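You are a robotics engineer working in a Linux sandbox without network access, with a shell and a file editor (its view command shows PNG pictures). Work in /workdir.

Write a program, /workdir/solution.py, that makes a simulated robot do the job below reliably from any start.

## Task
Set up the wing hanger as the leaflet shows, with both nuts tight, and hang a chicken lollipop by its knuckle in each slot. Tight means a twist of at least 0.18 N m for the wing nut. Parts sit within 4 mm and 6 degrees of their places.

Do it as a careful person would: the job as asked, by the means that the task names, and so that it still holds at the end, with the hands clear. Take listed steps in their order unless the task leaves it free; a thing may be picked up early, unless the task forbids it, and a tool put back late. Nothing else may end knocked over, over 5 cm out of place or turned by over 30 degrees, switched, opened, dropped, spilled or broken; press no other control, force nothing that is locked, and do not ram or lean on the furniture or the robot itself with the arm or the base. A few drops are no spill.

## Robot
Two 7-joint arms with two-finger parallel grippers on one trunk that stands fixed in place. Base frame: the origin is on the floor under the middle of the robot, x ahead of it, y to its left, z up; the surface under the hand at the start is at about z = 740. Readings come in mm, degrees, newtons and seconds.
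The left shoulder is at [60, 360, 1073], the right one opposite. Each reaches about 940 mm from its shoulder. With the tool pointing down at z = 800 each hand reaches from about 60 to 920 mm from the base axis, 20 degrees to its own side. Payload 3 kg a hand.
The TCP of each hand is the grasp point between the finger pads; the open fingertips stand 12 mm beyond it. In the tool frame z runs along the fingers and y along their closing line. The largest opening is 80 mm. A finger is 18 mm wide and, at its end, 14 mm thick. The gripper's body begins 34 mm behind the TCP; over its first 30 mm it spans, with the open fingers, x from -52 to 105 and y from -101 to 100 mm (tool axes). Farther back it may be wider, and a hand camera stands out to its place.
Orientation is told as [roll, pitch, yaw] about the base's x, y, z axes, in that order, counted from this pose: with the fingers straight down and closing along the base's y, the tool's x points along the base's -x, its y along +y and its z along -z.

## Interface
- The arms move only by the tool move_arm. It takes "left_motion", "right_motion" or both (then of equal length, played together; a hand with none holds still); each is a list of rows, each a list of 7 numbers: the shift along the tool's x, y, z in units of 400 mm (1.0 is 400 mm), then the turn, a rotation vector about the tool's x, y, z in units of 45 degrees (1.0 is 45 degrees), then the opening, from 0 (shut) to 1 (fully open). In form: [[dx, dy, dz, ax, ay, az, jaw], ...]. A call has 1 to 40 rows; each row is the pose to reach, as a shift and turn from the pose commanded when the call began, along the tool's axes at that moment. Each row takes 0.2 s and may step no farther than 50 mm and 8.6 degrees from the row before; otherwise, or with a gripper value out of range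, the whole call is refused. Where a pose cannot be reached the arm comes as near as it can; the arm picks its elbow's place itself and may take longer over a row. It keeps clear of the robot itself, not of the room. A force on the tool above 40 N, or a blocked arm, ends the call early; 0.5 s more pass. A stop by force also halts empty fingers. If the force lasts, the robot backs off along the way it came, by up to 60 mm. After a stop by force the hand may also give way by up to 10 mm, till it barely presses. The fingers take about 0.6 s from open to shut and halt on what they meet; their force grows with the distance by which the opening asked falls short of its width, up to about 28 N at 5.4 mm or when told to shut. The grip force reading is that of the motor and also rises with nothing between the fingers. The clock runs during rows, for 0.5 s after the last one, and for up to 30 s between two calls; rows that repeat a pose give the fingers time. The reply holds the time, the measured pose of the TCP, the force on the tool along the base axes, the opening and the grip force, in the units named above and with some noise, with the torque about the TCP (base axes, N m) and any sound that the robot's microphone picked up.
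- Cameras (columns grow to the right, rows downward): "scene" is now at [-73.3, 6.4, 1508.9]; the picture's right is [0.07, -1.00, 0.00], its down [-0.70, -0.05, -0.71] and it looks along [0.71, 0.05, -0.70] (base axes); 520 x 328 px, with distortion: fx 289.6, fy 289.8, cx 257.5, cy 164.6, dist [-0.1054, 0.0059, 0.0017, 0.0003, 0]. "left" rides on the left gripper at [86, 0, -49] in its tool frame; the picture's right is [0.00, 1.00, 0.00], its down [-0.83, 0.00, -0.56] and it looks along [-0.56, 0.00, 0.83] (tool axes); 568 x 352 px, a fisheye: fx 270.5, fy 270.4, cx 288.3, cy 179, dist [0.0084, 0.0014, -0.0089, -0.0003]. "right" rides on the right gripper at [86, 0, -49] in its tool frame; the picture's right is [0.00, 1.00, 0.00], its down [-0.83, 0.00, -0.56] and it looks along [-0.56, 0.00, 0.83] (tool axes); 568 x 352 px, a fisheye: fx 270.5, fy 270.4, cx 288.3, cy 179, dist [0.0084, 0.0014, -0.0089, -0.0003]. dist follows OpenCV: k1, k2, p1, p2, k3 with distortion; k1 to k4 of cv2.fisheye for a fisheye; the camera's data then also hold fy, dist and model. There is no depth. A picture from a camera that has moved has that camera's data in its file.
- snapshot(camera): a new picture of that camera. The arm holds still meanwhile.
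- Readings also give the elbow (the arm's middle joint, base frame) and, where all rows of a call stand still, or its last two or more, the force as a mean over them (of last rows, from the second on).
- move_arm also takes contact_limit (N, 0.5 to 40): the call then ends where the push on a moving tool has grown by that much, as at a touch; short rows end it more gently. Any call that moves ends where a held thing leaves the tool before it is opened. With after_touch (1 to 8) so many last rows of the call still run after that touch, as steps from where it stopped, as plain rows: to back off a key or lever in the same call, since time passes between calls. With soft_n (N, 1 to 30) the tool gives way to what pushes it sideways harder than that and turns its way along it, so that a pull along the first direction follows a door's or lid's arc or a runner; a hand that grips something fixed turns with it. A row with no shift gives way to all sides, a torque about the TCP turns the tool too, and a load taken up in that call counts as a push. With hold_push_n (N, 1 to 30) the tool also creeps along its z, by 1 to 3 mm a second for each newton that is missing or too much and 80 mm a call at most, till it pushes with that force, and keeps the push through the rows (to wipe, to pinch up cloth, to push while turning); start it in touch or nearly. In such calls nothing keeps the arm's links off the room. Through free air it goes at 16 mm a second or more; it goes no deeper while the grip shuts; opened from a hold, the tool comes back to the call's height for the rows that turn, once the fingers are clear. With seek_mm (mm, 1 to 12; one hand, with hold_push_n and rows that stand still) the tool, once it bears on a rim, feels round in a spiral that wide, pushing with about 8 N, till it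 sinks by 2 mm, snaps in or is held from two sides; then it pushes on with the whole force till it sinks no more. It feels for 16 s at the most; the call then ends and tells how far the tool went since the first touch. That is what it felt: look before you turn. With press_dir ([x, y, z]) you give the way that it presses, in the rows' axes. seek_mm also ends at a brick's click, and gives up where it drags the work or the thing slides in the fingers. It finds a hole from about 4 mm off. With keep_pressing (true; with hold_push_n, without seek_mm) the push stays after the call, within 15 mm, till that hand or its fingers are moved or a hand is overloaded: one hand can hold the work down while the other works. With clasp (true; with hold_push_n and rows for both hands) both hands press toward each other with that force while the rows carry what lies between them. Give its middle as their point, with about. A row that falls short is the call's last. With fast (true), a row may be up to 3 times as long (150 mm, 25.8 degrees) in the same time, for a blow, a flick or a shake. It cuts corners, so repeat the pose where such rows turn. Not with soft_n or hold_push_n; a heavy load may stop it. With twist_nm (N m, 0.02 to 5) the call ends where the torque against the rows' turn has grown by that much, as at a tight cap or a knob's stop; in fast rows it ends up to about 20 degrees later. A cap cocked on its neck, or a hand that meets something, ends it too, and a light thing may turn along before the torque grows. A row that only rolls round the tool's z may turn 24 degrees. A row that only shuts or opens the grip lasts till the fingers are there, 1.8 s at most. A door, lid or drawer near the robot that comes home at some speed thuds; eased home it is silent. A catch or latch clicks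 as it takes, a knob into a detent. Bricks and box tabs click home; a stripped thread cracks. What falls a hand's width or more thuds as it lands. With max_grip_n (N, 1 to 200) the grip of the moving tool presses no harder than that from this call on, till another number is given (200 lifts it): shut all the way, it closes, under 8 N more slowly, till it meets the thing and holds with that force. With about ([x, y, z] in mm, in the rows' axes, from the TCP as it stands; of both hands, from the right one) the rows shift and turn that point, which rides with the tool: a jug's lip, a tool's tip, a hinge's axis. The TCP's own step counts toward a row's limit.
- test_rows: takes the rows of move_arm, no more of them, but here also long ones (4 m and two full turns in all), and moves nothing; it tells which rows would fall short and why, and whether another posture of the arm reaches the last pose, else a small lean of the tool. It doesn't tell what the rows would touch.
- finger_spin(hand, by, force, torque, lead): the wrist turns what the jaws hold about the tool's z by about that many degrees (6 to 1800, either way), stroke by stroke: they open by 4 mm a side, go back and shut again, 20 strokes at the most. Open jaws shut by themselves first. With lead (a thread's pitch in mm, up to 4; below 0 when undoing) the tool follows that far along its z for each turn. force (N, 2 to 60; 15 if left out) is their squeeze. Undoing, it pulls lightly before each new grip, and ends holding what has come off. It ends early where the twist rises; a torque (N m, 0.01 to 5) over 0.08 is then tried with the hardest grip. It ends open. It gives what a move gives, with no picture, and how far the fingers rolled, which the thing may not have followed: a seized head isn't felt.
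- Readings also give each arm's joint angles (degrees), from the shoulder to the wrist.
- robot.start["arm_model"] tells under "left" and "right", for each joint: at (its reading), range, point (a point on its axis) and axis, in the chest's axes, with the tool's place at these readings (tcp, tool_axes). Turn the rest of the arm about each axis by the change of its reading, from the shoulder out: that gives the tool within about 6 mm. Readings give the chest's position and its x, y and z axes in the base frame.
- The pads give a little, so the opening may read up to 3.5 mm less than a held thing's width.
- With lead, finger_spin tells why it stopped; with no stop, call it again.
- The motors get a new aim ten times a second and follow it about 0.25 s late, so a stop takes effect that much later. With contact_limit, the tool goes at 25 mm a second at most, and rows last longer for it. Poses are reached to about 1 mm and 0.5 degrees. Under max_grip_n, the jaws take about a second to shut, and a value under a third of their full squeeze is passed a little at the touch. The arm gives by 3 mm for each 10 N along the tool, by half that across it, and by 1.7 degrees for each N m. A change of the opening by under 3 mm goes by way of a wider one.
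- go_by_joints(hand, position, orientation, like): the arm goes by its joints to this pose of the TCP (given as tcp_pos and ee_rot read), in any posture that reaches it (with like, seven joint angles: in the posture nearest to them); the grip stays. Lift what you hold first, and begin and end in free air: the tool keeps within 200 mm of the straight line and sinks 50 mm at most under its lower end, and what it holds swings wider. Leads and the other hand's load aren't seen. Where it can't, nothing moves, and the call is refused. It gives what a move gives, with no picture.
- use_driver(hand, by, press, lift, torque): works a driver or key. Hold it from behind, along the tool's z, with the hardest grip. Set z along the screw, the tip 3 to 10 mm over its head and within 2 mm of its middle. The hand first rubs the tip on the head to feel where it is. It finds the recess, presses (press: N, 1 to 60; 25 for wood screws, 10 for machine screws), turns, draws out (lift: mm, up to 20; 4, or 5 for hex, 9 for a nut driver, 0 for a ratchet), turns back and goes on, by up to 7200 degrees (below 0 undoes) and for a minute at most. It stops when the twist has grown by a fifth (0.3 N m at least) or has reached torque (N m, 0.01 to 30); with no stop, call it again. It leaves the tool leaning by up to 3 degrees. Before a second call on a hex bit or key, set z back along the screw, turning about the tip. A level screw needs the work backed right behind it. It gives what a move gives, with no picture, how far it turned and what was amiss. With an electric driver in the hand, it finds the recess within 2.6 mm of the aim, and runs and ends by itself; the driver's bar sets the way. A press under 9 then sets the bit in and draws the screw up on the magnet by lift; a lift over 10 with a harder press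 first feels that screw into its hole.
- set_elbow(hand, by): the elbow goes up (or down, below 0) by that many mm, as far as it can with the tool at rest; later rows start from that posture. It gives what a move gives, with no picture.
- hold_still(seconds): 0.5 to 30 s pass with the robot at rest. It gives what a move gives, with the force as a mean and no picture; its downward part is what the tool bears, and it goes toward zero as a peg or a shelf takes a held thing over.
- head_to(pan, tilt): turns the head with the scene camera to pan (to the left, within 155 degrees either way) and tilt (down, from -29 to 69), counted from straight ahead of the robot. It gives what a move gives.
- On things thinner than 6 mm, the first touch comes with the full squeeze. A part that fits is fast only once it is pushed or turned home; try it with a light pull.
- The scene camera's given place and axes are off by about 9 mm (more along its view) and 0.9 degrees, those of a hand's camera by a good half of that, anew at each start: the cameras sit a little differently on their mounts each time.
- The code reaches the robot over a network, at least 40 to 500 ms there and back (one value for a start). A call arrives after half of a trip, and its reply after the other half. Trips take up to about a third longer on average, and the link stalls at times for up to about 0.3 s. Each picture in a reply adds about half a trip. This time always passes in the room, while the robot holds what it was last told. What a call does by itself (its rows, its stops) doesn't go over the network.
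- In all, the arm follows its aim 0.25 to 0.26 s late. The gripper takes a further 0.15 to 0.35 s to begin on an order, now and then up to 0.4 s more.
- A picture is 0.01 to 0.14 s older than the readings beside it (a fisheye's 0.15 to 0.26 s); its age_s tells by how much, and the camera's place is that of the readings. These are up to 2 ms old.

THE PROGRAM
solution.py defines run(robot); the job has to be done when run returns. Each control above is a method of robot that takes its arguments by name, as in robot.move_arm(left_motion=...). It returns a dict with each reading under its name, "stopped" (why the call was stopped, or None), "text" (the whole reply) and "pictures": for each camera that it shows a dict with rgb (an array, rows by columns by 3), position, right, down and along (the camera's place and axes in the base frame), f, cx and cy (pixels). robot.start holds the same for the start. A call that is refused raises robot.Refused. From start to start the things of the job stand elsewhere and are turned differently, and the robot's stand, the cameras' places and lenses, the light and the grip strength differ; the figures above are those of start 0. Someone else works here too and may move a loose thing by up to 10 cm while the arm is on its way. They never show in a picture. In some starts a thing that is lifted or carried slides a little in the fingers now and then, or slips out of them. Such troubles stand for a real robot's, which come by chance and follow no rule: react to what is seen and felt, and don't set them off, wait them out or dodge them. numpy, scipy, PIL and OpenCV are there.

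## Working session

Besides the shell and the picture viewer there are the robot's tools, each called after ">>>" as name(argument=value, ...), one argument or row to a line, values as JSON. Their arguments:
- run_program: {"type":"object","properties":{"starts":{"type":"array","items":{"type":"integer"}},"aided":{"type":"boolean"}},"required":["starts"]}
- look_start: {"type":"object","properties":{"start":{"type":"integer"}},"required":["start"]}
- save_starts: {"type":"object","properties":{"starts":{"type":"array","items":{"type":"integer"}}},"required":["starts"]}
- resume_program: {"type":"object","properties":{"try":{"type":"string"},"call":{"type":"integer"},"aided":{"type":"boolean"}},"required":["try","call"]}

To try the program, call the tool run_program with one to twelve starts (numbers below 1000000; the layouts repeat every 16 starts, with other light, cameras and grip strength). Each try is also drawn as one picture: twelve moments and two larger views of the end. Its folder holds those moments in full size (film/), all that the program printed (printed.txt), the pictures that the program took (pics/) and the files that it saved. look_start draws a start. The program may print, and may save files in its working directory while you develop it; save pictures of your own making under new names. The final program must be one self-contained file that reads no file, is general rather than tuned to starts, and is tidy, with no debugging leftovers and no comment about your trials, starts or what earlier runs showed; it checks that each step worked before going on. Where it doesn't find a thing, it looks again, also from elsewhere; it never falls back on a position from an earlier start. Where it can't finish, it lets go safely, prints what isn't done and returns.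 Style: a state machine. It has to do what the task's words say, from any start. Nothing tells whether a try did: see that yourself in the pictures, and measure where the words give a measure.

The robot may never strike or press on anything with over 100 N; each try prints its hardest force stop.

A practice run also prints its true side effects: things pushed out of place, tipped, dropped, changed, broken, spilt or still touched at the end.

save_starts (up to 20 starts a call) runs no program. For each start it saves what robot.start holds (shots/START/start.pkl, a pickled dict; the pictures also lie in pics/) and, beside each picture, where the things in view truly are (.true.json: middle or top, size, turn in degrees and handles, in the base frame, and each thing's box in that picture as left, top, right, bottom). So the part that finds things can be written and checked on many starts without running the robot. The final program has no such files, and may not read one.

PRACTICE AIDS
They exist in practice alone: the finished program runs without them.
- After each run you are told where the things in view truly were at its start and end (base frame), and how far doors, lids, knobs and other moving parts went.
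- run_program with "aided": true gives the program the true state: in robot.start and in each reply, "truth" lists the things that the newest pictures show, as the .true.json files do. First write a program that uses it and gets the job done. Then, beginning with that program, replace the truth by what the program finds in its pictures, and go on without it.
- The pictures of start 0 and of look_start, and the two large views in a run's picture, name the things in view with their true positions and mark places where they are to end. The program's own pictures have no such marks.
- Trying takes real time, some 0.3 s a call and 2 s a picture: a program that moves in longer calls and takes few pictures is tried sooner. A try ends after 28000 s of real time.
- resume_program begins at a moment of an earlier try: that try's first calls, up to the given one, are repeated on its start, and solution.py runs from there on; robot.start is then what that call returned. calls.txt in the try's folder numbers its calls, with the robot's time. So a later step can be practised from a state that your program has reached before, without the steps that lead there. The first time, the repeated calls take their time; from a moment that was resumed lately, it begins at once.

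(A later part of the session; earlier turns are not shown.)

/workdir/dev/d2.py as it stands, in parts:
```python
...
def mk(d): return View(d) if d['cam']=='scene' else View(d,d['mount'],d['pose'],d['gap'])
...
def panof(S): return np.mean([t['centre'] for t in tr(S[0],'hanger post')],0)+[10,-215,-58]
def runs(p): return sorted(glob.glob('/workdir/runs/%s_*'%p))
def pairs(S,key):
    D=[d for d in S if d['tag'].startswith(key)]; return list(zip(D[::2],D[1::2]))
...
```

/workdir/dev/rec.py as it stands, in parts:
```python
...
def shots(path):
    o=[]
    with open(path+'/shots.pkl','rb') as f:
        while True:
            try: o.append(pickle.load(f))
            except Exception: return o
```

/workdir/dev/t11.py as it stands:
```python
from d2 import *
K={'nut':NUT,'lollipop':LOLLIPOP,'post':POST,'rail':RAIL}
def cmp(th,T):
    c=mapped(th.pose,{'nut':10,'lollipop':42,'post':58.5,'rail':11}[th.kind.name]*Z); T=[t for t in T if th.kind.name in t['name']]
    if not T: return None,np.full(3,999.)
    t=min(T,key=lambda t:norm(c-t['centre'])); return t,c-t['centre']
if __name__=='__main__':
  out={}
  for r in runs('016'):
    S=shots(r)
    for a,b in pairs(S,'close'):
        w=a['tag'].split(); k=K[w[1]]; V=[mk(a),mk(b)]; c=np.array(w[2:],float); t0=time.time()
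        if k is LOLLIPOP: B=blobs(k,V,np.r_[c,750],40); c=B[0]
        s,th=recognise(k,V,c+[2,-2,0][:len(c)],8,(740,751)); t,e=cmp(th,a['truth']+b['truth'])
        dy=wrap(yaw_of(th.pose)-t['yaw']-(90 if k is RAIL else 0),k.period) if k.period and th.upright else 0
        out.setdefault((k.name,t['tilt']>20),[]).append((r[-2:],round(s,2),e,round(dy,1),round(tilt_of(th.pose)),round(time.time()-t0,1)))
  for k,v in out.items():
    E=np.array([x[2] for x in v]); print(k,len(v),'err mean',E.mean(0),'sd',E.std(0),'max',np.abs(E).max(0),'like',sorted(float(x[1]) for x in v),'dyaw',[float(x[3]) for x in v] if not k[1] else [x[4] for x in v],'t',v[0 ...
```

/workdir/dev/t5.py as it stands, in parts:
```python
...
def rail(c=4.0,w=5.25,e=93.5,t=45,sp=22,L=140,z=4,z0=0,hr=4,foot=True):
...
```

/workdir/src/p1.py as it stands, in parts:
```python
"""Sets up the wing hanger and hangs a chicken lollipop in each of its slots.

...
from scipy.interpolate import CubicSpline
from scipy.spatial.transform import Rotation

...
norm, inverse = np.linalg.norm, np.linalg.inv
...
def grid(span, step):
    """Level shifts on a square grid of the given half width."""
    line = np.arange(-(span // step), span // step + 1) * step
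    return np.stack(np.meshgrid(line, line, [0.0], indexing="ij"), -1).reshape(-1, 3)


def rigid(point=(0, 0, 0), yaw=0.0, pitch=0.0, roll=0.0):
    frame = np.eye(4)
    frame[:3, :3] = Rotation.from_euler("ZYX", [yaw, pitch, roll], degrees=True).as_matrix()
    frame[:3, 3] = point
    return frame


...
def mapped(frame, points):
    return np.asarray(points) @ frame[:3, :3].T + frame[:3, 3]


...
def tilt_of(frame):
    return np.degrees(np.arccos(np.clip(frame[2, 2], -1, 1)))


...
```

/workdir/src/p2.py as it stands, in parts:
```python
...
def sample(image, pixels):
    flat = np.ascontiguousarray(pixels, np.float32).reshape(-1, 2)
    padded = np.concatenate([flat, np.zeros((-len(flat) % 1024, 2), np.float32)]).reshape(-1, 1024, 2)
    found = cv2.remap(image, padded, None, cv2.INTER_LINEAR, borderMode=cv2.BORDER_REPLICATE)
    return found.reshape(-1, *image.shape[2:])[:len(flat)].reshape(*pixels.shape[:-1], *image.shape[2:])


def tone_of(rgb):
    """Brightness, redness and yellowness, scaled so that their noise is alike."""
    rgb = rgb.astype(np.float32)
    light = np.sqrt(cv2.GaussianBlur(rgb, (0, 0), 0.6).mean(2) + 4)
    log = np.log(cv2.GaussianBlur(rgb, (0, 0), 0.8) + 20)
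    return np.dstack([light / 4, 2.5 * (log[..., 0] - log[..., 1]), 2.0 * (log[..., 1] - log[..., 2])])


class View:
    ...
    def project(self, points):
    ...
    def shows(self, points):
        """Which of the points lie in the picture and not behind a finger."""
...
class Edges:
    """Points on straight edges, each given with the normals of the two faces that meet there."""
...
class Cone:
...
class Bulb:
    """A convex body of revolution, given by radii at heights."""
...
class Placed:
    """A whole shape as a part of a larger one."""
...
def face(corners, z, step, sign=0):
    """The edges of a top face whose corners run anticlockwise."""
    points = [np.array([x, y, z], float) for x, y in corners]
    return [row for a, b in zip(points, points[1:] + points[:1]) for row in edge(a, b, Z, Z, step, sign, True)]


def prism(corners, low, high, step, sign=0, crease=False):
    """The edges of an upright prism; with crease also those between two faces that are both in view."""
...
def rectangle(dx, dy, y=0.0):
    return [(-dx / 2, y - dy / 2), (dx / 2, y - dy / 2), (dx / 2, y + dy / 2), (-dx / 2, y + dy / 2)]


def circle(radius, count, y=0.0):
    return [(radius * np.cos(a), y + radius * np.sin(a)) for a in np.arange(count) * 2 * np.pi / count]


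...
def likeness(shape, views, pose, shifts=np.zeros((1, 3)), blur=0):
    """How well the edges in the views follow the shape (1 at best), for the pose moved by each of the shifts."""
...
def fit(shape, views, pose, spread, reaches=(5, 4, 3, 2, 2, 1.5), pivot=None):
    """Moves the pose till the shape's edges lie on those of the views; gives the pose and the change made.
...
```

```bash
cd /workdir/src; cat > p3.py <<'E'
from p2 import *


# ---------------------------------------------------------------------------------------------------- the things

POST_Y, SLOT_YS = 125.0, (69.0, 23.0, -23.0, -69.0)
BOARD_THICKNESS = 10.0


def pan_shape():
    sockets = [row for y, (size, sign) in product((POST_Y, -POST_Y), ((22.5, -1), (15.3, 1)))
               for row in face(rectangle(size, size, y), 32.2, 3.8, sign)]
    return [Edges(prism(rectangle(130, 300), 1.5, 18, 7, sign=1) + sockets)]


def post_shape():
    return [Edges(prism(rectangle(13.7, 13.7), 0, 100, 4, crease=True) + face(circle(3, 8), 117, 9)),
            Cone(3, 102, 3, 116, 7)]


def rail_shape():
    cuts = [-93.0] + [y + side * 5.4 for y in SLOT_YS[::-1] for side in (-1, 1)] + [93.0]
    half = [(21.8, -140)]
    for a, b in zip(cuts[::2], cuts[1::2]):
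        half += [(21.8, a), (39.4, a), (44, a + 4.6), (44, b - 4.6), (39.4, b), (21.8, b)]
    half += [(21.8, 140)]
    holes = face(circle(4.3, 8, POST_Y), 4, 9) + face(circle(4.3, 8, -POST_Y), 4, 9)
    return [Placed([Edges(face(half + [(-x, -y) for x, y in half], 4, 6) + holes)], rigid(yaw=90))]


def nut_shape():
    outline = [(7.6, 3), (10.1, 4), (16.3, 10.4), (16.3, 17.3), (14.3, 20.3), (10.3, 20.3), (8, 17.9), (6.5, 10.5)]
    wing = [Edges([row for row in prism(outline, -1.8, 1.8, 2.2, crease=True) if row[0][0] > 7.3 or row[0][1] > 10.5])]
    foot = [row for row in prism(circle(8, 20), 0, 1, 9, crease=True) if row[0][2] == 0]
    top = [row for row in prism(circle(6.9, 18), 9, 11, 9, crease=True) if row[0][2] == 11 and abs(row[0][1]) > 1.5]
    return [Edges(foot + top + face(circle(3.3, 9), 11, 9)), Cone(8, 0, 6.9, 11, 4),
            Placed(wing, rigid(roll=90)), Placed(wing, rigid(yaw=180, roll=90))]


PAN_SHAPE = pan_shape()
MEAT = Bulb((0, 3, 9, 15, 22, 30, 37, 41), (11.5, 14.9, 17.3, 17.7, 16.8, 13.6, 8.7, 5), 28)
KNUCKLE = Bulb((66.5, 69.5, 75, 80.5, 84), (4.2, 7.5, 9, 7.8, 3.8), 20)
LEAFLET_SHEET = rigid(pitch=-62) @ rigid((150, 0, 0))
LEAFLET_SHAPE = [Placed([Edges(face(rectangle(300, 420), 0, 14, -1))], LEAFLET_SHEET)]


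def balls_along(a, b, radius):
    """Overlapping balls (x, y, z, radius) from one point to another."""
    return np.linspace((*a, radius), (*b, radius), 2 + int(norm(np.subtract(b, a)) / (1.2 * radius)))


def balls_at(pose, balls):
    return np.c_[mapped(pose, balls[:, :3]), balls[:, 3]]


PAN_BALLS = np.vstack([balls_along((-60, y, 11), (60, y, 11), 8) for y in (-146, 146)]
                      + [balls_along((x, -146, 11), (x, 146, 11), 8) for x in (-61, 61)]
                      + [balls_along((0, y, 10), (0, y, 20), 16) for y in (-POST_Y, POST_Y)])
LEAFLET_BALLS = balls_at(LEAFLET_SHEET, np.vstack([balls_along((x, -195, -12), (x, 195, -12), 24)
                                                   for x in range(-140, 141, 28)]))


def lying(tilt, height, middle, spin=0.0):
    """A pose of rest with the thing's axis tilted toward x and its middle over the origin."""
    return rigid((-middle * np.sin(np.radians(tilt)), 0, height), 0, tilt) @ rigid(yaw=spin)


def colour_step(views, rich, pale, weights, share=50):
    """By how much the given share of the rich points at least is more strongly coloured than the pale ones."""
    steps = []
    for view in views:
        a, b = (sample(view.tone, view.project(points))[view.shows(points)] @ weights for points in (rich, pale))
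        if len(a) and len(b):
            steps.append(np.percentile(a, 100 - share) - np.median(b))
    return np.mean(steps) if steps else 0.0


def nut_colours(views, pose):
    """A nut is greyer than what it lies on."""
    around = mapped(pose, 9 * Z) + [(x, y, -8) for x, y in circle(27, 16)]
    metal = mapped(pose, [(0, 0, 3), (0, 0, 7), (11, 0, 9), (-11, 0, 9), (12.5, 0, 15), (-12.5, 0, 15)])
    return 0.2 * np.clip(colour_step(views, around, metal, [0, 1, 1], 75), -1, 0.6)


def lollipop_colours(views, pose):
    """A lollipop has red meat and a pale knuckle, where a drumette is of one colour."""
    meat = mapped(pose, [(x, y, 14) for x, y in circle(8, 8)])
    knuckle = mapped(pose, [(x, y, 76) for x, y in circle(4, 6)])
    return 0.3 * min(colour_step(views, meat, knuckle, [-0.7, 1, 1]), 2.0)


@dataclass(eq=False)
class Kind:
    """What is known of a kind of thing. Its z runs up from its foot; the jaws close on it along its y."""
    name: str
    shape: list
    balls: np.ndarray        # the room that it takes
    rests: list              # the ways it can rest on a level surface, each with the yaws worth trying
    middle: float            # the height of the point that stands out in a picture
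    grip: float              # the height of the grasp point
    width: float             # between the jaws
    opening: float           # of the jaws before and after
    period: float            # the turn after which it is the same again; 0 if it is round
    least_score: float       # that counts as seeing it
    colours: object = None   # what its colours add to the score


POST = Kind("post", post_shape(), balls_along((0, 0, 9), (0, 0, 110), 9),
            [(rigid(), range(0, 90, 15)), (lying(90, 7, 55), range(0, 360, 8))],
            middle=55, grip=88, width=14, opening=36, period=90, least_score=0.25)
RAIL = Kind("rail", rail_shape(),
            np.vstack([balls_along((-x, y, z), (x, y, z), 10)
                       for x, y, z in ((85, -36, 4), (132, -13, 4), (132, 13, 4), (85, 36, 4), (40, 0, 13))]),
            [(rigid(), range(0, 180, 5))],
            middle=4, grip=19.5, width=10, opening=36, period=180, least_score=0.4)
NUT = Kind("nut", nut_shape(), balls_along((-8, 0, 10), (8, 0, 10), 10),
           [(rigid(), range(0, 180, 15))] + [(lying(tilt, height, 9, spin), range(0, 360, 15))
                                             for tilt, height, spin in ((96, 8, 77), (96, 8, 103), (117, 10.5, 90))],
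           middle=9, grip=23.5, width=3.5, opening=28, period=180, least_score=0.31, colours=nut_colours)
LOLLIPOP = Kind("lollipop", [MEAT, Cone(4, 43, 4, 66, 8), KNUCKLE],
                np.array([(0, 0, 18, 18), (0, 0, 42, 8), (0, 0, 58, 6), (0, 0, 75, 9)]),
                [(rigid(), [0]), (lying(99, 20.9, 18), range(0, 360, 6))],
                middle=18, grip=79, width=17, opening=34, period=0, least_score=0.9, colours=lollipop_colours)


@dataclass(eq=False)
class Thing:
    kind: Kind
    pose: np.ndarray
    score: float = 0.0

    @property
    def middle(self):
        return mapped(self.pose, self.kind.middle * Z)

    @property
    def upright(self):
        return tilt_of(self.pose) < 25

    @property
    def balls(self):
        return balls_at(self.pose, self.kind.balls)

    @property
    def bottom(self):
        return (self.balls[:, 2] - self.balls[:, 3]).min()

    def seen_from(self, frame):
        return Thing(self.kind, inverse(frame) @ self.pose, self.score)

    def carried_by(self, frame):
        return Thing(self.kind, frame @ self.pose, self.score)


# ---------------------------------------------------------------------------------------------------- finding

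def find_pan(view, centre, span):
    """The pose of the dark oblong within span of the centre that best matches the pan, or None."""
    light = np.log(cv2.GaussianBlur(view.rgb, (0, 0), 1).mean(2, dtype=np.float32) + 8)
    places = grid(span, 10) + centre + 10 * Z
    inside = grid(40, 20) * [1, 3, 0]
    sides = [np.linspace(a, b, 7) for a, b in (((-85, -130, 0), (-85, 130, 0)), ((90, -130, 0), (90, 130, 0)),
                                               ((-50, 170, 0), (50, 170, 0)), ((-50, -170, 0), (50, -170, 0)))]
    best, pose = 0.3, None
    for yaw in range(-90, 90, 6):
        dark, *around = (sample(light, view.project(places[:, None] + mapped(rigid(yaw=yaw), points))).mean(1)
                         for points in (inside, *sides))
        contrast = (np.min(around, 0) + np.mean(around, 0)) / 2 - dark
        if contrast.max() > best:
            best, pose = contrast.max(), rigid(places[contrast.argmax()] - 10 * Z, yaw)
    return None if pose is None else fit(PAN_SHAPE, [view], pose, [15, 15, 0, 0, 0, 5])[0]


def sweep(shape, views, poses, shifts, blur):
    """Each of the poses at the shift that suits it best, with its likeness; the best come first."""
    found = []
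    for pose in poses:
        scores = likeness(shape, views, pose, shifts, blur)
        found.append((scores.max(), rigid(shifts[scores.argmax()]) @ pose))
    return sorted(found, key=lambda guess: -guess[0])


def blobs(kind, views, centre, span):
    """Places around the centre where something of a nut's or a lollipop's size stands out in all views."""
    step, window, least = (1.5, 31, 0.15) if kind is NUT else (3.0, 41, 0.3)
    points = grid(span + 40, step) + centre + (kind.middle - 4) * Z
    points = points.reshape(round(np.sqrt(len(points))), -1, 3)
    maps = []
    for view in views:
        rgb = sample(view.rgb, view.project(points))
        odd = tone_of(rgb) - tone_of(cv2.medianBlur(rgb, window))
        salience = np.minimum(norm(odd, axis=2), 1.0) if kind is NUT else odd[..., 1]
        maps.append(cv2.GaussianBlur(salience * view.shows(points), (0, 0), 3.5))
    salience = np.min(maps, 0)
    peaks = (salience == cv2.dilate(salience, np.ones((13, 13)))) & (salience > least)
    peaks &= np.abs(points - centre)[..., :2].max(2) <= span
    return points[peaks][np.argsort(-salience[peaks])]


def outlines(kind, view, centre, span):
    """Places around the centre where the edges in the view suggest a post or the rail."""
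    best = [sweep(kind.shape, [view], [rigid(tile, yaw) @ rest for rest, yaws in kind.rests for yaw in yaws],
                  grid(35, 5), 2.5)[0] for tile in grid(span + 34, 70) + centre]
    return [Thing(kind, pose).middle for _, pose in sorted(best, key=lambda guess: -guess[0])[:6]]


def refine(thing, views, spread=4.0):
    """The thing, fitted to the views and scored."""
    kind = thing.kind
    lean = 6.0 if kind is RAIL or not thing.upright else 0.0
    pose, _ = fit(kind.shape, views, thing.pose, [spread] * 3 + [lean, lean, 8], pivot=rigid(thing.middle))
    return Thing(kind, pose, likeness(kind.shape, views, pose)[0] + (kind.colours(views, pose) if kind.colours else 0))


def recognise(kind, views, point, board):
    """The thing of this kind that best matches the views near the point, resting on the board or on the table."""
    step, guesses = 2.0 if kind is NUT else 3.0, []
    for (rest, yaws), height in product(kind.rests, (board + 1, board - BOARD_THICKNESS)):
        poses = [rigid((*point[:2], height), yaw) @ rest for yaw in yaws]
        guesses += sweep(kind.shape, views, poses, grid(4 * step, step), step / 2)[:2]
    guesses.sort(key=lambda guess: -guess[0])
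    return max((refine(Thing(kind, pose), views) for _, pose in guesses[:4]), key=lambda thing: thing.score)


def detect(kind, views, centre, span, taken):
    """The things of this kind within span of a centre on the board's level, but not inside the taken balls."""
    points = blobs(kind, views, centre, span) if kind.colours else outlines(kind, views[0], centre, span)
    points = [point for point in points if (norm(taken[:, :3] - point, axis=1) > taken[:, 3] + 3).all()]
    things = []
    for thing in sorted((recognise(kind, views, point, centre[2]) for point in points[:10]), key=lambda t: -t.score):
        resting = -BOARD_THICKNESS - 10 < thing.bottom - centre[2] < 12
        if thing.score > kind.least_score and resting and not any(overlap(thing, other) for other in things):
            things.append(thing)
    return things


def overlap(one, other):
    """Whether two things take much the same room, and so are one."""
    a, b = one.balls, other.balls
    return bool((cdist(a[:, :3], b[:, :3]) < 0.65 * (a[:, 3:] + b[:, 3])).any())
E
sed -i 's/^from scipy.spatial.transform/from scipy.spatial.distance import cdist\nfrom scipy.spatial.transform/' p1.py
cat > ../dev/t13.py <<'E'
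from t11 import *
for r in runs('016')[int(sys.argv[1])::2]:
    S=shots(r); P=panof(S); ALL={}
    for d in S:
        for t in d['truth']: ALL[tuple(t['centre'])]=t
    ALL=list(ALL.values()); best={}; FP=[]; tt={}
    for n,(a,b) in enumerate(pairs(S,'zone')):
        z=np.array(a['tag'].split()[1:],float); V=[mk(a),mk(b)]; c=P+[*z,0]
        for k in [[LOLLIPOP,RAIL,POST,NUT],[LOLLIPOP],[LOLLIPOP,NUT],[LOLLIPOP],[RAIL,POST,NUT],[NUT,POST,RAIL],[POST,NUT]][n]:
            t0=time.time(); F=detect(k,V,c,170,balls_at(rigid(P),PAN_BALLS)); tt[k.name]=round(time.time()-t0,1)
            for th in F:
                t,e=cmp(th,ALL)
                if norm(e)<8 and th.upright==(t['tilt']<20): best.setdefault(tuple(t['centre']),[]).append(round(float(th.score),2))
                else: FP.append((k.name,n,round(float(th.score),2),(th.middle-[*P[:2],0]).round().tolist(),int(tilt_of(th.pose)),int(norm(e))))
    print(r[-2:],tt if r[-2:]=='16' else '',*[(k,[best.get(tuple(t['centre'])) for t in ALL if k in t['name']]) for k in('nut','post','rail')],'lol',[float(max(best.get(tuple(t['centre']),[0]))) for t in ALL if 'lol' in t['name']])
    if FP: print('   FP',FP)
E
cd ..; (python3 dev/t13.py 0 > /tmp/a.txt & python3 dev/t13.py 1 > /tmp/b.txt; wait); cat /tmp/a.txt /tmp/b.txt
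```

```text
16 {'lollipop': 1.7, 'rail': 6.6, 'post': 6.1, 'nut': 7.4} ('nut', [[0.39, 0.51], [0.35]]) ('post', [None, None]) ('rail', [[0.76]]) lol [1.2, 1.14, 1.2, 1.13, 1.15, 1.18, 1.1, 1.2]
   FP [('post', 0, 0.5, [-192.0, -262.0, 758.0], 89, 505), ('post', 0, 0.45, [-32.0, -207.0, 757.0], 83, 425), ('post', 4, 0.38, [4.0, 210.0, 747.0], 92, 63), ('post', 5, 0.45, [-5.0, 226.0, 758.0], 91, 57), ('post', 5, 0.35, [-213.0, 187.0, 747.0], 89, 181), ('post', 5, 0.33, [-214.0, 316.0, 758.0], 89, 201), ('post', 6, 0.46, [-133.0, 161.0, 747.0], 90, 121), ('post', 6, 0.43, [-8.0, 223.0, 750.0], 91, 65), ('post', 6, 0.28, [-53.0, 385.0, 757.0], 90, 177)]
19  ('nut', [[0.47], [0.49]]) ('post', [None, None]) ('rail', [[0.77]]) lol [1.14, 1.21, 1.18, 1.17, 1.16, 1.17, 1.26, 1.23]
   FP [('post', 0, 0.48, [-132.0, -195.0, 748.0], 89, 422), ('post', 0, 0.41, [-17.0, -195.0, 748.0], 87, 415), ('post', 5, 0.39, [-212.0, 323.0, 746.0], 88, 206), ('post', 5, 0.38, [-3.0, 226.0, 758.0], 88, 56), ('post', 5, 0.38, [-213.0, 187.0, 747.0], 89, 181), ('post', 5, 0.29, [-272.0, 177.0, 758.0], 91, 235), ('post', 6, 0.38, [-9.0, 228.0, 762.0], 89, 56), ('post', 6, 0.37, [179.0, 202.0, 747.0], 88, 165), ('post', 6, 0.34, [209.0, 248.0, 797.0], 0, 187), ('post', 6, 0.32, [-86.0, 385.0, 756.0], 89, 183)]
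25  ('nut', [[0.52], [0.41]]) ('post', [None, None]) ('rail', [[0.83]]) lol [1.21, 1.18, 1.16, 1.21, 1.09, 1.15, 1.24, 1.07]
   FP [('post', 0, 0.47, [-191.0, -257.0, 747.0], 89, 501), ('post', 0, 0.46, [-121.0, -196.0, 753.0], 89, 421), ('post', 0, 0.43, [8.0, -207.0, 756.0], 82, 424), ('post', 4, 0.44, [-7.0, 205.0, 758.0], 92, 58), ('post', 5, 0.45, [-6.0, 226.0, 761.0], 88, 55), ('post', 5, 0.42, [-259.0, 192.0, 806.0], 0, 214), ('post', 5, 0.39, [-213.0, 273.0, 747.0], 89, 186), ('post', 6, 0.46, [-9.0, 223.0, 748.0], 91, 67), ('post', 6, 0.46, [142.0, 221.0, 746.0], 89, 132), ('post', 6, 0.39, [136.0, 150.0, 756.0], 91, 140), ('post', 6, 0.39, [196.0, 272.0, 754.0], 92, 191), ('post', 6, 0.37, [-87.0, 386.0, 757.0], 90, 183)]
30  ('nut', [[0.62], [0.48]]) ('post', [None, None]) ('rail', [[0.76]]) lol [1.21, 1.1, 1.1, 1.13, 1.11, 1.23, 1.23, 1.05]
   FP [('post', 0, 0.46, [-190.0, -256.0, 745.0], 91, 499), ('post', 0, 0.46, [-77.0, -361.0, 747.0], 90, 580), ('post', 0, 0.46, [-132.0, -196.0, 750.0], 85, 423), ('lollipop', 2, 0.92, [67.0, -507.0, 770.0], 95, 142), ('post', 4, 0.41, [-7.0, 204.0, 759.0], 92, 58), ('post', 5, 0.4, [-7.0, 227.0, 761.0], 89, 55), ('post', 5, 0.37, [-212.0, 200.0, 747.0], 90, 178), ('post', 6, 0.44, [-9.0, 224.0, 752.0], 89, 64), ('post', 6, 0.4, [-72.0, 127.0, 794.0], 0, 92), ('post', 6, 0.39, [205.0, 283.0, 758.0], 87, 202), ('post', 6, 0.33, [-85.0, 385.0, 757.0], 90, 183)]
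18  ('nut', [[0.43, 0.49], [0.54]]) ('post', [None, None]) ('rail', [[0.79]]) lol [1.1, 0.97, 1.25, 1.13, 1.17, 1.2, 1.22, 1.18]
   FP [('post', 0, 0.48, [-136.0, -196.0, 751.0], 88, 424), ('post', 0, 0.45, [-137.0, -359.0, 750.0], 90, 583), ('post', 0, 0.29, [-267.0, -134.0, 758.0], 91, 419), ('post', 4, 0.47, [-7.0, 205.0, 756.0], 92, 60), ('post', 5, 0.38, [-7.0, 227.0, 761.0], 89, 56), ('post', 5, 0.38, [-213.0, 194.0, 746.0], 90, 181), ('post', 5, 0.32, [-272.0, 264.0, 746.0], 89, 239), ('post', 5, 0.28, [-69.0, 179.0, 760.0], 89, 66), ('post', 6, 0.49, [-9.0, 222.0, 748.0], 90, 67), ('post', 6, 0.41, [155.0, 164.0, 756.0], 90, 149), ('post', 6, 0.38, [-85.0, 385.0, 755.0], 90, 182), ('post', 6, 0.33, [-71.0, 125.0, 807.0], 0, 93), ('post', 6, 0.32, [207.0, 246.0, 808.0], 0, 185), ('nut', 6, 0.36, [-55.0, 209.0, 761.0], 88, 112)]
21  ('nut', [[0.48], [0.5]]) ('post', [None, None]) ('rail', [[0.8]]) lol [1.14, 1.09, 1.13, 1.08, 1.13, 1.15, 1.08, 1.14]
   FP [('lollipop', 0, 1.01, [-42.0, -405.0, 759.0], 99, 35), ('post', 0, 0.41, [16.0, -207.0, 749.0], 92, 425), ('post', 0, 0.41, [-86.0, -359.0, 749.0], 90, 578), ('post', 0, 0.33, [-132.0, -209.0, 759.0], 89, 434), ('lollipop', 2, 0.94, [67.0, -506.0, 769.0], 95, 156), ('post', 4, 0.45, [-7.0, 206.0, 758.0], 90, 57), ('post', 5, 0.44, [-10.0, 226.0, 763.0], 89, 55), ('post', 5, 0.39, [-215.0, 259.0, 757.0], 89, 183), ('post', 6, 0.43, [-10.0, 226.0, 762.0], 90, 56), ('post', 6, 0.31, [-84.0, 388.0, 747.0], 89, 188), ('post', 6, 0.27, [184.0, 138.0, 748.0], 89, 189)]
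26  ('nut', [[0.53], [0.45]]) ('post', [None, None]) ('rail', [[0.81]]) lol [1.1, 1.17, 1.14, 1.18, 1.16, 1.21, 1.19, 1.13]
   FP [('post', 0, 0.46, [-136.0, -209.0, 750.0], 80, 436), ('lollipop', 2, 0.92, [67.0, -507.0, 769.0], 95, 96), ('post', 4, 0.52, [-4.0, 205.0, 757.0], 90, 58), ('post', 5, 0.42, [-213.0, 184.0, 747.0], 89, 181), ('post', 5, 0.4, [-213.0, 323.0, 746.0], 87, 207), ('post', 5, 0.4, [-6.0, 227.0, 761.0], 89, 55), ('post', 6, 0.48, [-133.0, 158.0, 758.0], 89, 114), ('post', 6, 0.45, [-8.0, 222.0, 746.0], 91, 68), ('post', 6, 0.35, [-82.0, 386.0, 744.0], 89, 186)]
31  ('nut', [[0.51], [0.38]]) ('post', [None, None]) ('rail', [[0.77, 0.72]]) lol [1.23, 1.24, 1.19, 1.09, 1.12, 1.22, 1.24, 1.15]
   FP [('post', 0, 0.51, [-191.0, -257.0, 757.0], 89, 500), ('post', 0, 0.46, [-269.0, -157.0, 747.0], 90, 436), ('post', 0, 0.45, [2.0, -210.0, 760.0], 90, 427), ('post', 0, 0.4, [-68.0, -200.0, 750.0], 91, 419), ('nut', 0, 0.34, [-186.0, -212.0, 751.0], 91, 529), ('lollipop', 2, 0.9, [66.0, -507.0, 771.0], 95, 230), ('post', 4, 0.43, [-6.0, 205.0, 758.0], 91, 57), ('post', 5, 0.45, [1.0, 224.0, 748.0], 93, 63), ('post', 5, 0.4, [-213.0, 145.0, 749.0], 90, 192), ('post', 5, 0.4, [-259.0, 193.0, 795.0], 0, 215), ('post', 5, 0.3, [-259.0, 284.0, 758.0], 89, 228), ('post', 5, 0.3, [-272.0, 193.0, 758.0], 90, 233), ('post', 6, 0.41, [-111.0, 266.0, 807.0], 0, 83), ('post', 6, 0.4, [201.0, 203.0, 743.0], 94, 191), ('post', 6, 0.4, [-9.0, 224.0, 750.0], 91, 65), ('post', 6, 0.4, [-10.0, 226.0, 764.0], 90, 54)]
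```

```bash
cd /workdir; cat src/p1.py src/p2.py
```

```text
"""Sets up the wing hanger and hangs a chicken lollipop in each of its slots.

The work is a state machine (class Job). Things are found by fitting the edges of simple models to the pictures
of the hand cameras, which are first calibrated on the drip pan. Lengths are in mm and angles in degrees.
The pose of a thing is a 4 x 4 matrix. The pose of a hand is [x, y, z, yaw, pitch, roll]; its yaw is not wrapped,
so that it also tells how far the wrist is wound.
"""
from dataclasses import dataclass
from enum import Enum, auto
from itertools import product

import cv2
import numpy as np
from scipy.interpolate import CubicSpline
from scipy.spatial.distance import cdist
from scipy.spatial.transform import Rotation

cv2.setNumThreads(1)


# ---------------------------------------------------------------------------------------------------- geometry

Z = np.array([0.0, 0.0, 1.0])
DOWN = np.diag([-1.0, 1.0, -1.0, 1.0])
norm, inverse = np.linalg.norm, np.linalg.inv


def unit(vector):
    return vector / (norm(vector, axis=-1, keepdims=True) + 1e-9)


def wrap(angle, period=360.0):
    return (angle + period / 2) % period - period / 2


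def heading(yaw):
    return np.array([np.cos(np.radians(yaw)), np.sin(np.radians(yaw)), 0.0])


def bearing(vector):
    return np.degrees(np.arctan2(vector[1], vector[0]))


def apart(a, b):
    """The level distance between two points."""
    return norm(a[:2] - b[:2])


def grid(span, step):
    """Level shifts on a square grid of the given half width."""
    line = np.arange(-(span // step), span // step + 1) * step
    return np.stack(np.meshgrid(line, line, [0.0], indexing="ij"), -1).reshape(-1, 3)


def rigid(point=(0, 0, 0), yaw=0.0, pitch=0.0, roll=0.0):
    frame = np.eye(4)
    frame[:3, :3] = Rotation.from_euler("ZYX", [yaw, pitch, roll], degrees=True).as_matrix()
    frame[:3, 3] = point
    return frame


def nudge(change):
    """The rigid motion of a shift and a rotation vector."""
    frame = np.eye(4)
    frame[:3, :3] = cv2.Rodrigues(np.radians(change[3:6]))[0]
    frame[:3, 3] = change[:3]
    return frame


def mapped(frame, points):
    return np.asarray(points) @ frame[:3, :3].T + frame[:3, 3]


def yaw_of(frame):
    return bearing(frame[:3, 0])


def tilt_of(frame):
    return np.degrees(np.arccos(np.clip(frame[2, 2], -1, 1)))


def at(point, yaw=0.0, pitch=0.0, roll=0.0):
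    return np.array([*point, yaw, pitch, roll], float)


def moved(pose, shift):
    return pose + at(shift)


def up(pose, rise):
    return moved(pose, rise * Z)


def level(pose, z):
    return up(pose, z - pose[2])


def tool_frame(pose):
    return rigid(pose[:3], *pose[3:]) @ DOWN


def tool_pose(frame, near_yaw):
    yaw, pitch, roll = Rotation.from_matrix((frame @ DOWN)[:3, :3]).as_euler("ZYX", degrees=True)
    return at(frame[:3, 3], near_yaw + wrap(yaw - near_yaw), pitch, roll)
from p1 import *


# ---------------------------------------------------------------------------------------------------- pictures

GAMMA = 2.2
FAINT_EDGE = 0.15


def sample(image, pixels):
    flat = np.ascontiguousarray(pixels, np.float32).reshape(-1, 2)
    padded = np.concatenate([flat, np.zeros((-len(flat) % 1024, 2), np.float32)]).reshape(-1, 1024, 2)
    found = cv2.remap(image, padded, None, cv2.INTER_LINEAR, borderMode=cv2.BORDER_REPLICATE)
    return found.reshape(-1, *image.shape[2:])[:len(flat)].reshape(*pixels.shape[:-1], *image.shape[2:])


def tone_of(rgb):
    """Brightness, redness and yellowness, scaled so that their noise is alike."""
    rgb = rgb.astype(np.float32)
    light = np.sqrt(cv2.GaussianBlur(rgb, (0, 0), 0.6).mean(2) + 4)
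    log = np.log(cv2.GaussianBlur(rgb, (0, 0), 0.8) + 20)
    return np.dstack([light / 4, 2.5 * (log[..., 0] - log[..., 1]), 2.0 * (log[..., 1] - log[..., 2])])


class View:
    """One picture with its camera and, for a hand camera, the hand whose fingers hide a part of it."""

    def __init__(self, picture, mount=np.zeros(6), hand_pose=None, gap=0.0):
        self.rgb = np.asarray(picture["rgb"], np.uint8)
        self.size = np.array(self.rgb.shape[1::-1])
        self.focal = np.array([picture["f"], picture["fy"]])
        self.middle = np.array([picture["cx"], picture["cy"]])
        self.dist = np.array(picture["dist"], float)
        self.fisheye = picture["model"] == "fisheye"
        self.tool = None if hand_pose is None else tool_frame(hand_pose)
        self.gap = gap
        left, _, right = np.linalg.svd(np.array([picture["right"], picture["down"], picture["along"]], float).T)
        self.told = rigid(picture["position"])
        self.told[:3, :3] = left @ right
        self.remount(mount)
        self.tone = tone_of(self.rgb)
        self.linear = (self.rgb.astype(np.float32) / 255) ** GAMMA
        self.flows = {}

    def remount(self, mount):
        """Corrects the camera's told place by how it really sits on its mount."""
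        frame = self.told @ nudge(mount)
        self.eye, self.axes = frame[:3, 3], frame[:3, :3]

    def project(self, points):
        q, k = (points - self.eye) @ self.axes, self.dist
        if self.fisheye:
            r = np.hypot(q[..., 0], q[..., 1]) + 1e-9
            angle = np.minimum(np.arctan2(r, q[..., 2]), 1.4)
            s = angle * angle
            image = q[..., :2] * (angle * (1 + s * (k[0] + s * (k[1] + s * (k[2] + s * k[3])))) / r)[..., None]
        else:
            x, y = np.moveaxis(q[..., :2] / np.maximum(q[..., 2:], 1.0), -1, 0)
            s = np.minimum(x * x + y * y, 2.0)
            gain = 1 + s * (k[0] + s * (k[1] + s * k[4]))
            image = np.stack([x * gain + 2 * k[2] * x * y + k[3] * (s + 2 * x * x),
                              y * gain + k[2] * (s + 2 * y * y) + 2 * k[3] * x * y], -1)
        return image * self.focal + self.middle

    def shows(self, points):
        """Which of the points lie in the picture and not behind a finger."""
        pixels = self.project(points)
        shown = ((pixels > 3) & (pixels < self.size - 4)).all(-1)
        if self.fisheye:
            shown &= norm(pixels - self.middle, axis=-1) < self.focal[0] - 3
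        if self.tool is not None:
            eye, local = mapped(inverse(self.tool), self.eye), mapped(inverse(self.tool), points)
            for x in (10.0, 0.0, -10.0):
                part = (x - eye[0]) / np.minimum(local[..., 0] - eye[0], -1e-6)
                y = np.abs(eye[1] + part * (local[..., 1] - eye[1])) - self.gap / 2
                z = eye[2] + part * (local[..., 2] - eye[2])
                shown &= ~((part < 1) & (z < 13.5) & (y > -1) & (y < 15.5 + 1.1 * np.maximum(0, -z)))
        return shown

    def flow(self, blur):
        """The way that edges run at each pixel, as a doubled angle whose length is near 1 on a clear edge."""
        if blur not in self.flows:
            dx = cv2.Sobel(self.tone, cv2.CV_32F, 1, 0, scale=0.25)
            dy = cv2.Sobel(self.tone, cv2.CV_32F, 0, 1, scale=0.25)
            xx, yy, xy = (dx * dx).sum(2), (dy * dy).sum(2), (dx * dy).sum(2)
            flow = np.dstack([xx - yy, 2 * xy]) / (xx + yy + FAINT_EDGE ** 2)[..., None]
            self.flows[blur] = cv2.GaussianBlur(flow, (0, 0), blur) if blur else flow
        return self.flows[blur]

    def trace(self, pixels, normals, signs, reach):
        """How far along each normal the nearest edge lies, and how clear it is."""
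        def profile(image, offsets):
            line = pixels[:, None] + offsets[..., None] * normals[:, None]
            return sum(sample(image, line + side * (normals[:, None, ::-1] * [1, -1])) for side in (-1, 0, 1)) / 3

        steps = np.arange(-reach - 1.5, reach + 1.6, 0.5)
        tone = profile(self.tone, steps)
        change = tone[:, 4:] - tone[:, :-4]
        strength = np.where(signs[:, None] == 0, norm(change, axis=2), signs[:, None] * change[..., 0])
        steps, inner = steps[3:-3], strength[:, 1:-1]
        peaks = np.maximum(inner, 0) * ((inner >= strength[:, :-2]) & (inner > strength[:, 2:]))
        best = (peaks * np.exp(-(steps / reach) ** 2)).argmax(1)
        clear = peaks[np.arange(len(best)), best] ** 2

        fine = np.arange(-2.5, 2.6, 0.5)
        light = profile(self.linear, steps[best, None] + fine)
        change = light[:, 2:] - light[:, :-2]
        rise = np.maximum(0, (change * change[:, 3:6].sum(1, keepdims=True)).sum(2))
        rise = np.maximum(0, rise - 0.4 * rise.max(1, keepdims=True)) + 1e-10
        return steps[best] + rise @ fine[1:-1] / rise.sum(1), clear / (clear + FAINT_EDGE ** 2)


# ---------------------------------------------------------------------------------------------------- edge models
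# A shape is a list of parts. A part tells the points of its contour as seen from an eye, their tangents, and
# their signs: +1 where the picture gets brighter outward, -1 where it gets darker, 0 where that is not known.

class Edges:
    """Points on straight edges, each given with the normals of the two faces that meet there."""

    def __init__(self, rows):
        self.points, self.tangents, self.one, self.other, self.signs, self.creases = map(np.array, zip(*rows))

    def seen(self, eye):
        rays = unit(eye - self.points)
        one, other = (rays * self.one).sum(1) > 0.03, (rays * self.other).sum(1) > 0.03
        keep = (one != other) | (one & other & self.creases)
        return self.points[keep], (self.tangents * np.where(one, 1, -1)[:, None])[keep], self.signs[keep]


class Cone:
    def __init__(self, r0, z0, r1, z1, count):
        part = np.tile((np.arange(count) + 0.5) / count, 2)
        self.r, self.z, self.slope = r0 + (r1 - r0) * part, z0 + (z1 - z0) * part, (r0 - r1) / (z1 - z0)
        self.side = np.repeat([1, -1], count)

    def seen(self, eye):
        cosine = (self.r - self.slope * (eye[2] - self.z)) / (norm(eye[:2]) + 1e-9)
        angle = np.arctan2(eye[1], eye[0]) + self.side * np.arccos(np.clip(cosine, -1, 1))
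        outward = np.stack([np.cos(angle), np.sin(angle), 0 * angle], 1)
        points = outward * self.r[:, None] + self.z[:, None] * Z
        keep = np.abs(cosine) < 0.95
        return points[keep], unit(np.cross(eye - points, outward + self.slope * Z))[keep], np.zeros(keep.sum())


class Bulb:
    """A convex body of revolution, given by radii at heights."""

    def __init__(self, heights, radii, count):
        self.z = np.linspace(heights[0], heights[-1], 60)
        self.r = CubicSpline(heights, radii)(self.z)
        self.angle = np.arange(count) * 2 * np.pi / count

    def seen(self, eye):
        ray = eye - self.z.mean() * Z
        across = unit(np.cross(ray, [0.3, 0.1, 1.0]))
        outward = np.outer(np.cos(self.angle), across) + np.outer(np.sin(self.angle), np.cross(unit(ray), across))
        normals = outward + unit(ray) * self.r.max() / norm(ray)
        i = (np.outer(norm(normals[:, :2], axis=1), self.r) + np.outer(normals[:, 2], self.z)).argmax(1)
        points = unit(normals * [1, 1, 0]) * self.r[i, None] + self.z[i, None] * Z
        return points, np.cross(unit(ray), outward), np.zeros(len(points))


class Placed:
    """A whole shape as a part of a larger one."""

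    def __init__(self, shape, pose):
        self.shape, self.pose = shape, pose

    def seen(self, eye):
        eye = mapped(inverse(self.pose), eye)
        points, tangents, signs = map(np.concatenate, zip(*(part.seen(eye) for part in self.shape)))
        return mapped(self.pose, points), tangents @ self.pose[:3, :3].T, signs


def edge(a, b, one, other, step, sign, crease):
    count = max(1, round(norm(b - a) / step))
    return [(a + (b - a) * (i + 0.5) / count, unit(b - a), one, other, sign, crease) for i in range(count)]


def face(corners, z, step, sign=0):
    """The edges of a top face whose corners run anticlockwise."""
    points = [np.array([x, y, z], float) for x, y in corners]
    return [row for a, b in zip(points, points[1:] + points[:1]) for row in edge(a, b, Z, Z, step, sign, True)]


def prism(corners, low, high, step, sign=0, crease=False):
    """The edges of an upright prism; with crease also those between two faces that are both in view."""
    points = [np.array([x, y, 0], float) for x, y in corners]
    sides = list(zip(points, points[1:] + points[:1]))
    walls = [unit(np.cross(b - a, Z)) for a, b in sides]
    rows = []
    for i, (a, b) in enumerate(sides):
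        rows += edge(a + high * Z, b + high * Z, Z, walls[i], step, sign, crease)
        rows += edge(a + high * Z, a + low * Z, walls[i], walls[i - 1], step, sign, crease)
        rows += edge(a + low * Z, b + low * Z, walls[i], -Z, step, sign, crease)
    return rows


def rectangle(dx, dy, y=0.0):
    return [(-dx / 2, y - dy / 2), (dx / 2, y - dy / 2), (dx / 2, y + dy / 2), (-dx / 2, y + dy / 2)]


def circle(radius, count, y=0.0):
    return [(radius * np.cos(a), y + radius * np.sin(a)) for a in np.arange(count) * 2 * np.pi / count]


# ---------------------------------------------------------------------------------------------------- fitting

def contour(shape, view, pose):
    """The points of the shape's contour that the view shows, with their pixels, normals and signs."""
    points, tangents, signs = Placed(shape, pose).seen(view.eye)
    keep = view.shows(points)
    points, pixels = points[keep], view.project(points[keep])
    along = unit(view.project(points + 0.2 * tangents[keep]) - pixels)
    return points, pixels, along[:, ::-1] * [-1, 1], signs[keep]


def likeness(shape, views, pose, shifts=np.zeros((1, 3)), blur=0):
    """How well the edges in the views follow the shape (1 at best), for the pose moved by each of the shifts."""
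    total, count = np.zeros(len(shifts)), 10
    for view in views:
        points, _, normals, _ = contour(shape, view, pose)
        if len(points):
            wanted = np.stack([normals[:, 0] ** 2 - normals[:, 1] ** 2, 2 * normals[:, 0] * normals[:, 1]], 1)
            found = sample(view.flow(blur), view.project(points + shifts[:, None]))
            total += found.reshape(len(shifts), -1) @ wanted.ravel()
            count += len(points)
    return total / count


def fit(shape, views, pose, spread, reaches=(5, 4, 3, 2, 2, 1.5), pivot=None):
    """Moves the pose till the shape's edges lie on those of the views; gives the pose and the change made.

    spread tells how far each of three shifts and three turns about the pivot is likely to be off. Six more
    numbers do the same for the mount of the camera, which is then fitted too.
    """
    pivot = rigid(pose[:3, 3]) if pivot is None else pivot
    change, free = np.zeros(len(spread)), np.flatnonzero(spread)
    prior = np.diag(1 / np.array(spread, float)[free] ** 2)

    def motion(change):
        if len(change) > 6:
            for view in views:
                view.remount(change[6:])
        return pivot @ nudge(change) @ inverse(pivot)

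    def misses(change, marks):
        move = motion(change)
        return np.concatenate([((view.project(mapped(move, points)) - targets) * normals).sum(1)
                               for view, points, targets, normals in marks])

    for reach in reaches:
        move, marks, clarity = motion(change), [], []
        for view in views:
            points, pixels, normals, signs = contour(shape, view, move @ pose)
            if len(points):
                offsets, clear = view.trace(pixels, normals, signs, reach)
                marks.append((view, mapped(inverse(move), points), pixels + offsets[:, None] * normals, normals))
                clarity += list(clear)
        if not marks:
            break
        miss, step = misses(change, marks), np.zeros(len(free))
        slopes = np.array([misses(change + 0.01 * np.eye(len(change))[i], marks) - miss for i in free]) / 0.01
        for scale in np.maximum(reach / np.array([1, 2, 3, 3, 4]), 0.5):
            weighted = slopes * clarity / (1 + ((miss + step @ slopes) / scale) ** 2) ** 2
            step = -np.linalg.solve(weighted @ slopes.T + prior, weighted @ miss + prior @ change[free])
        change[free] += step
    return motion(change) @ pose, change
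```

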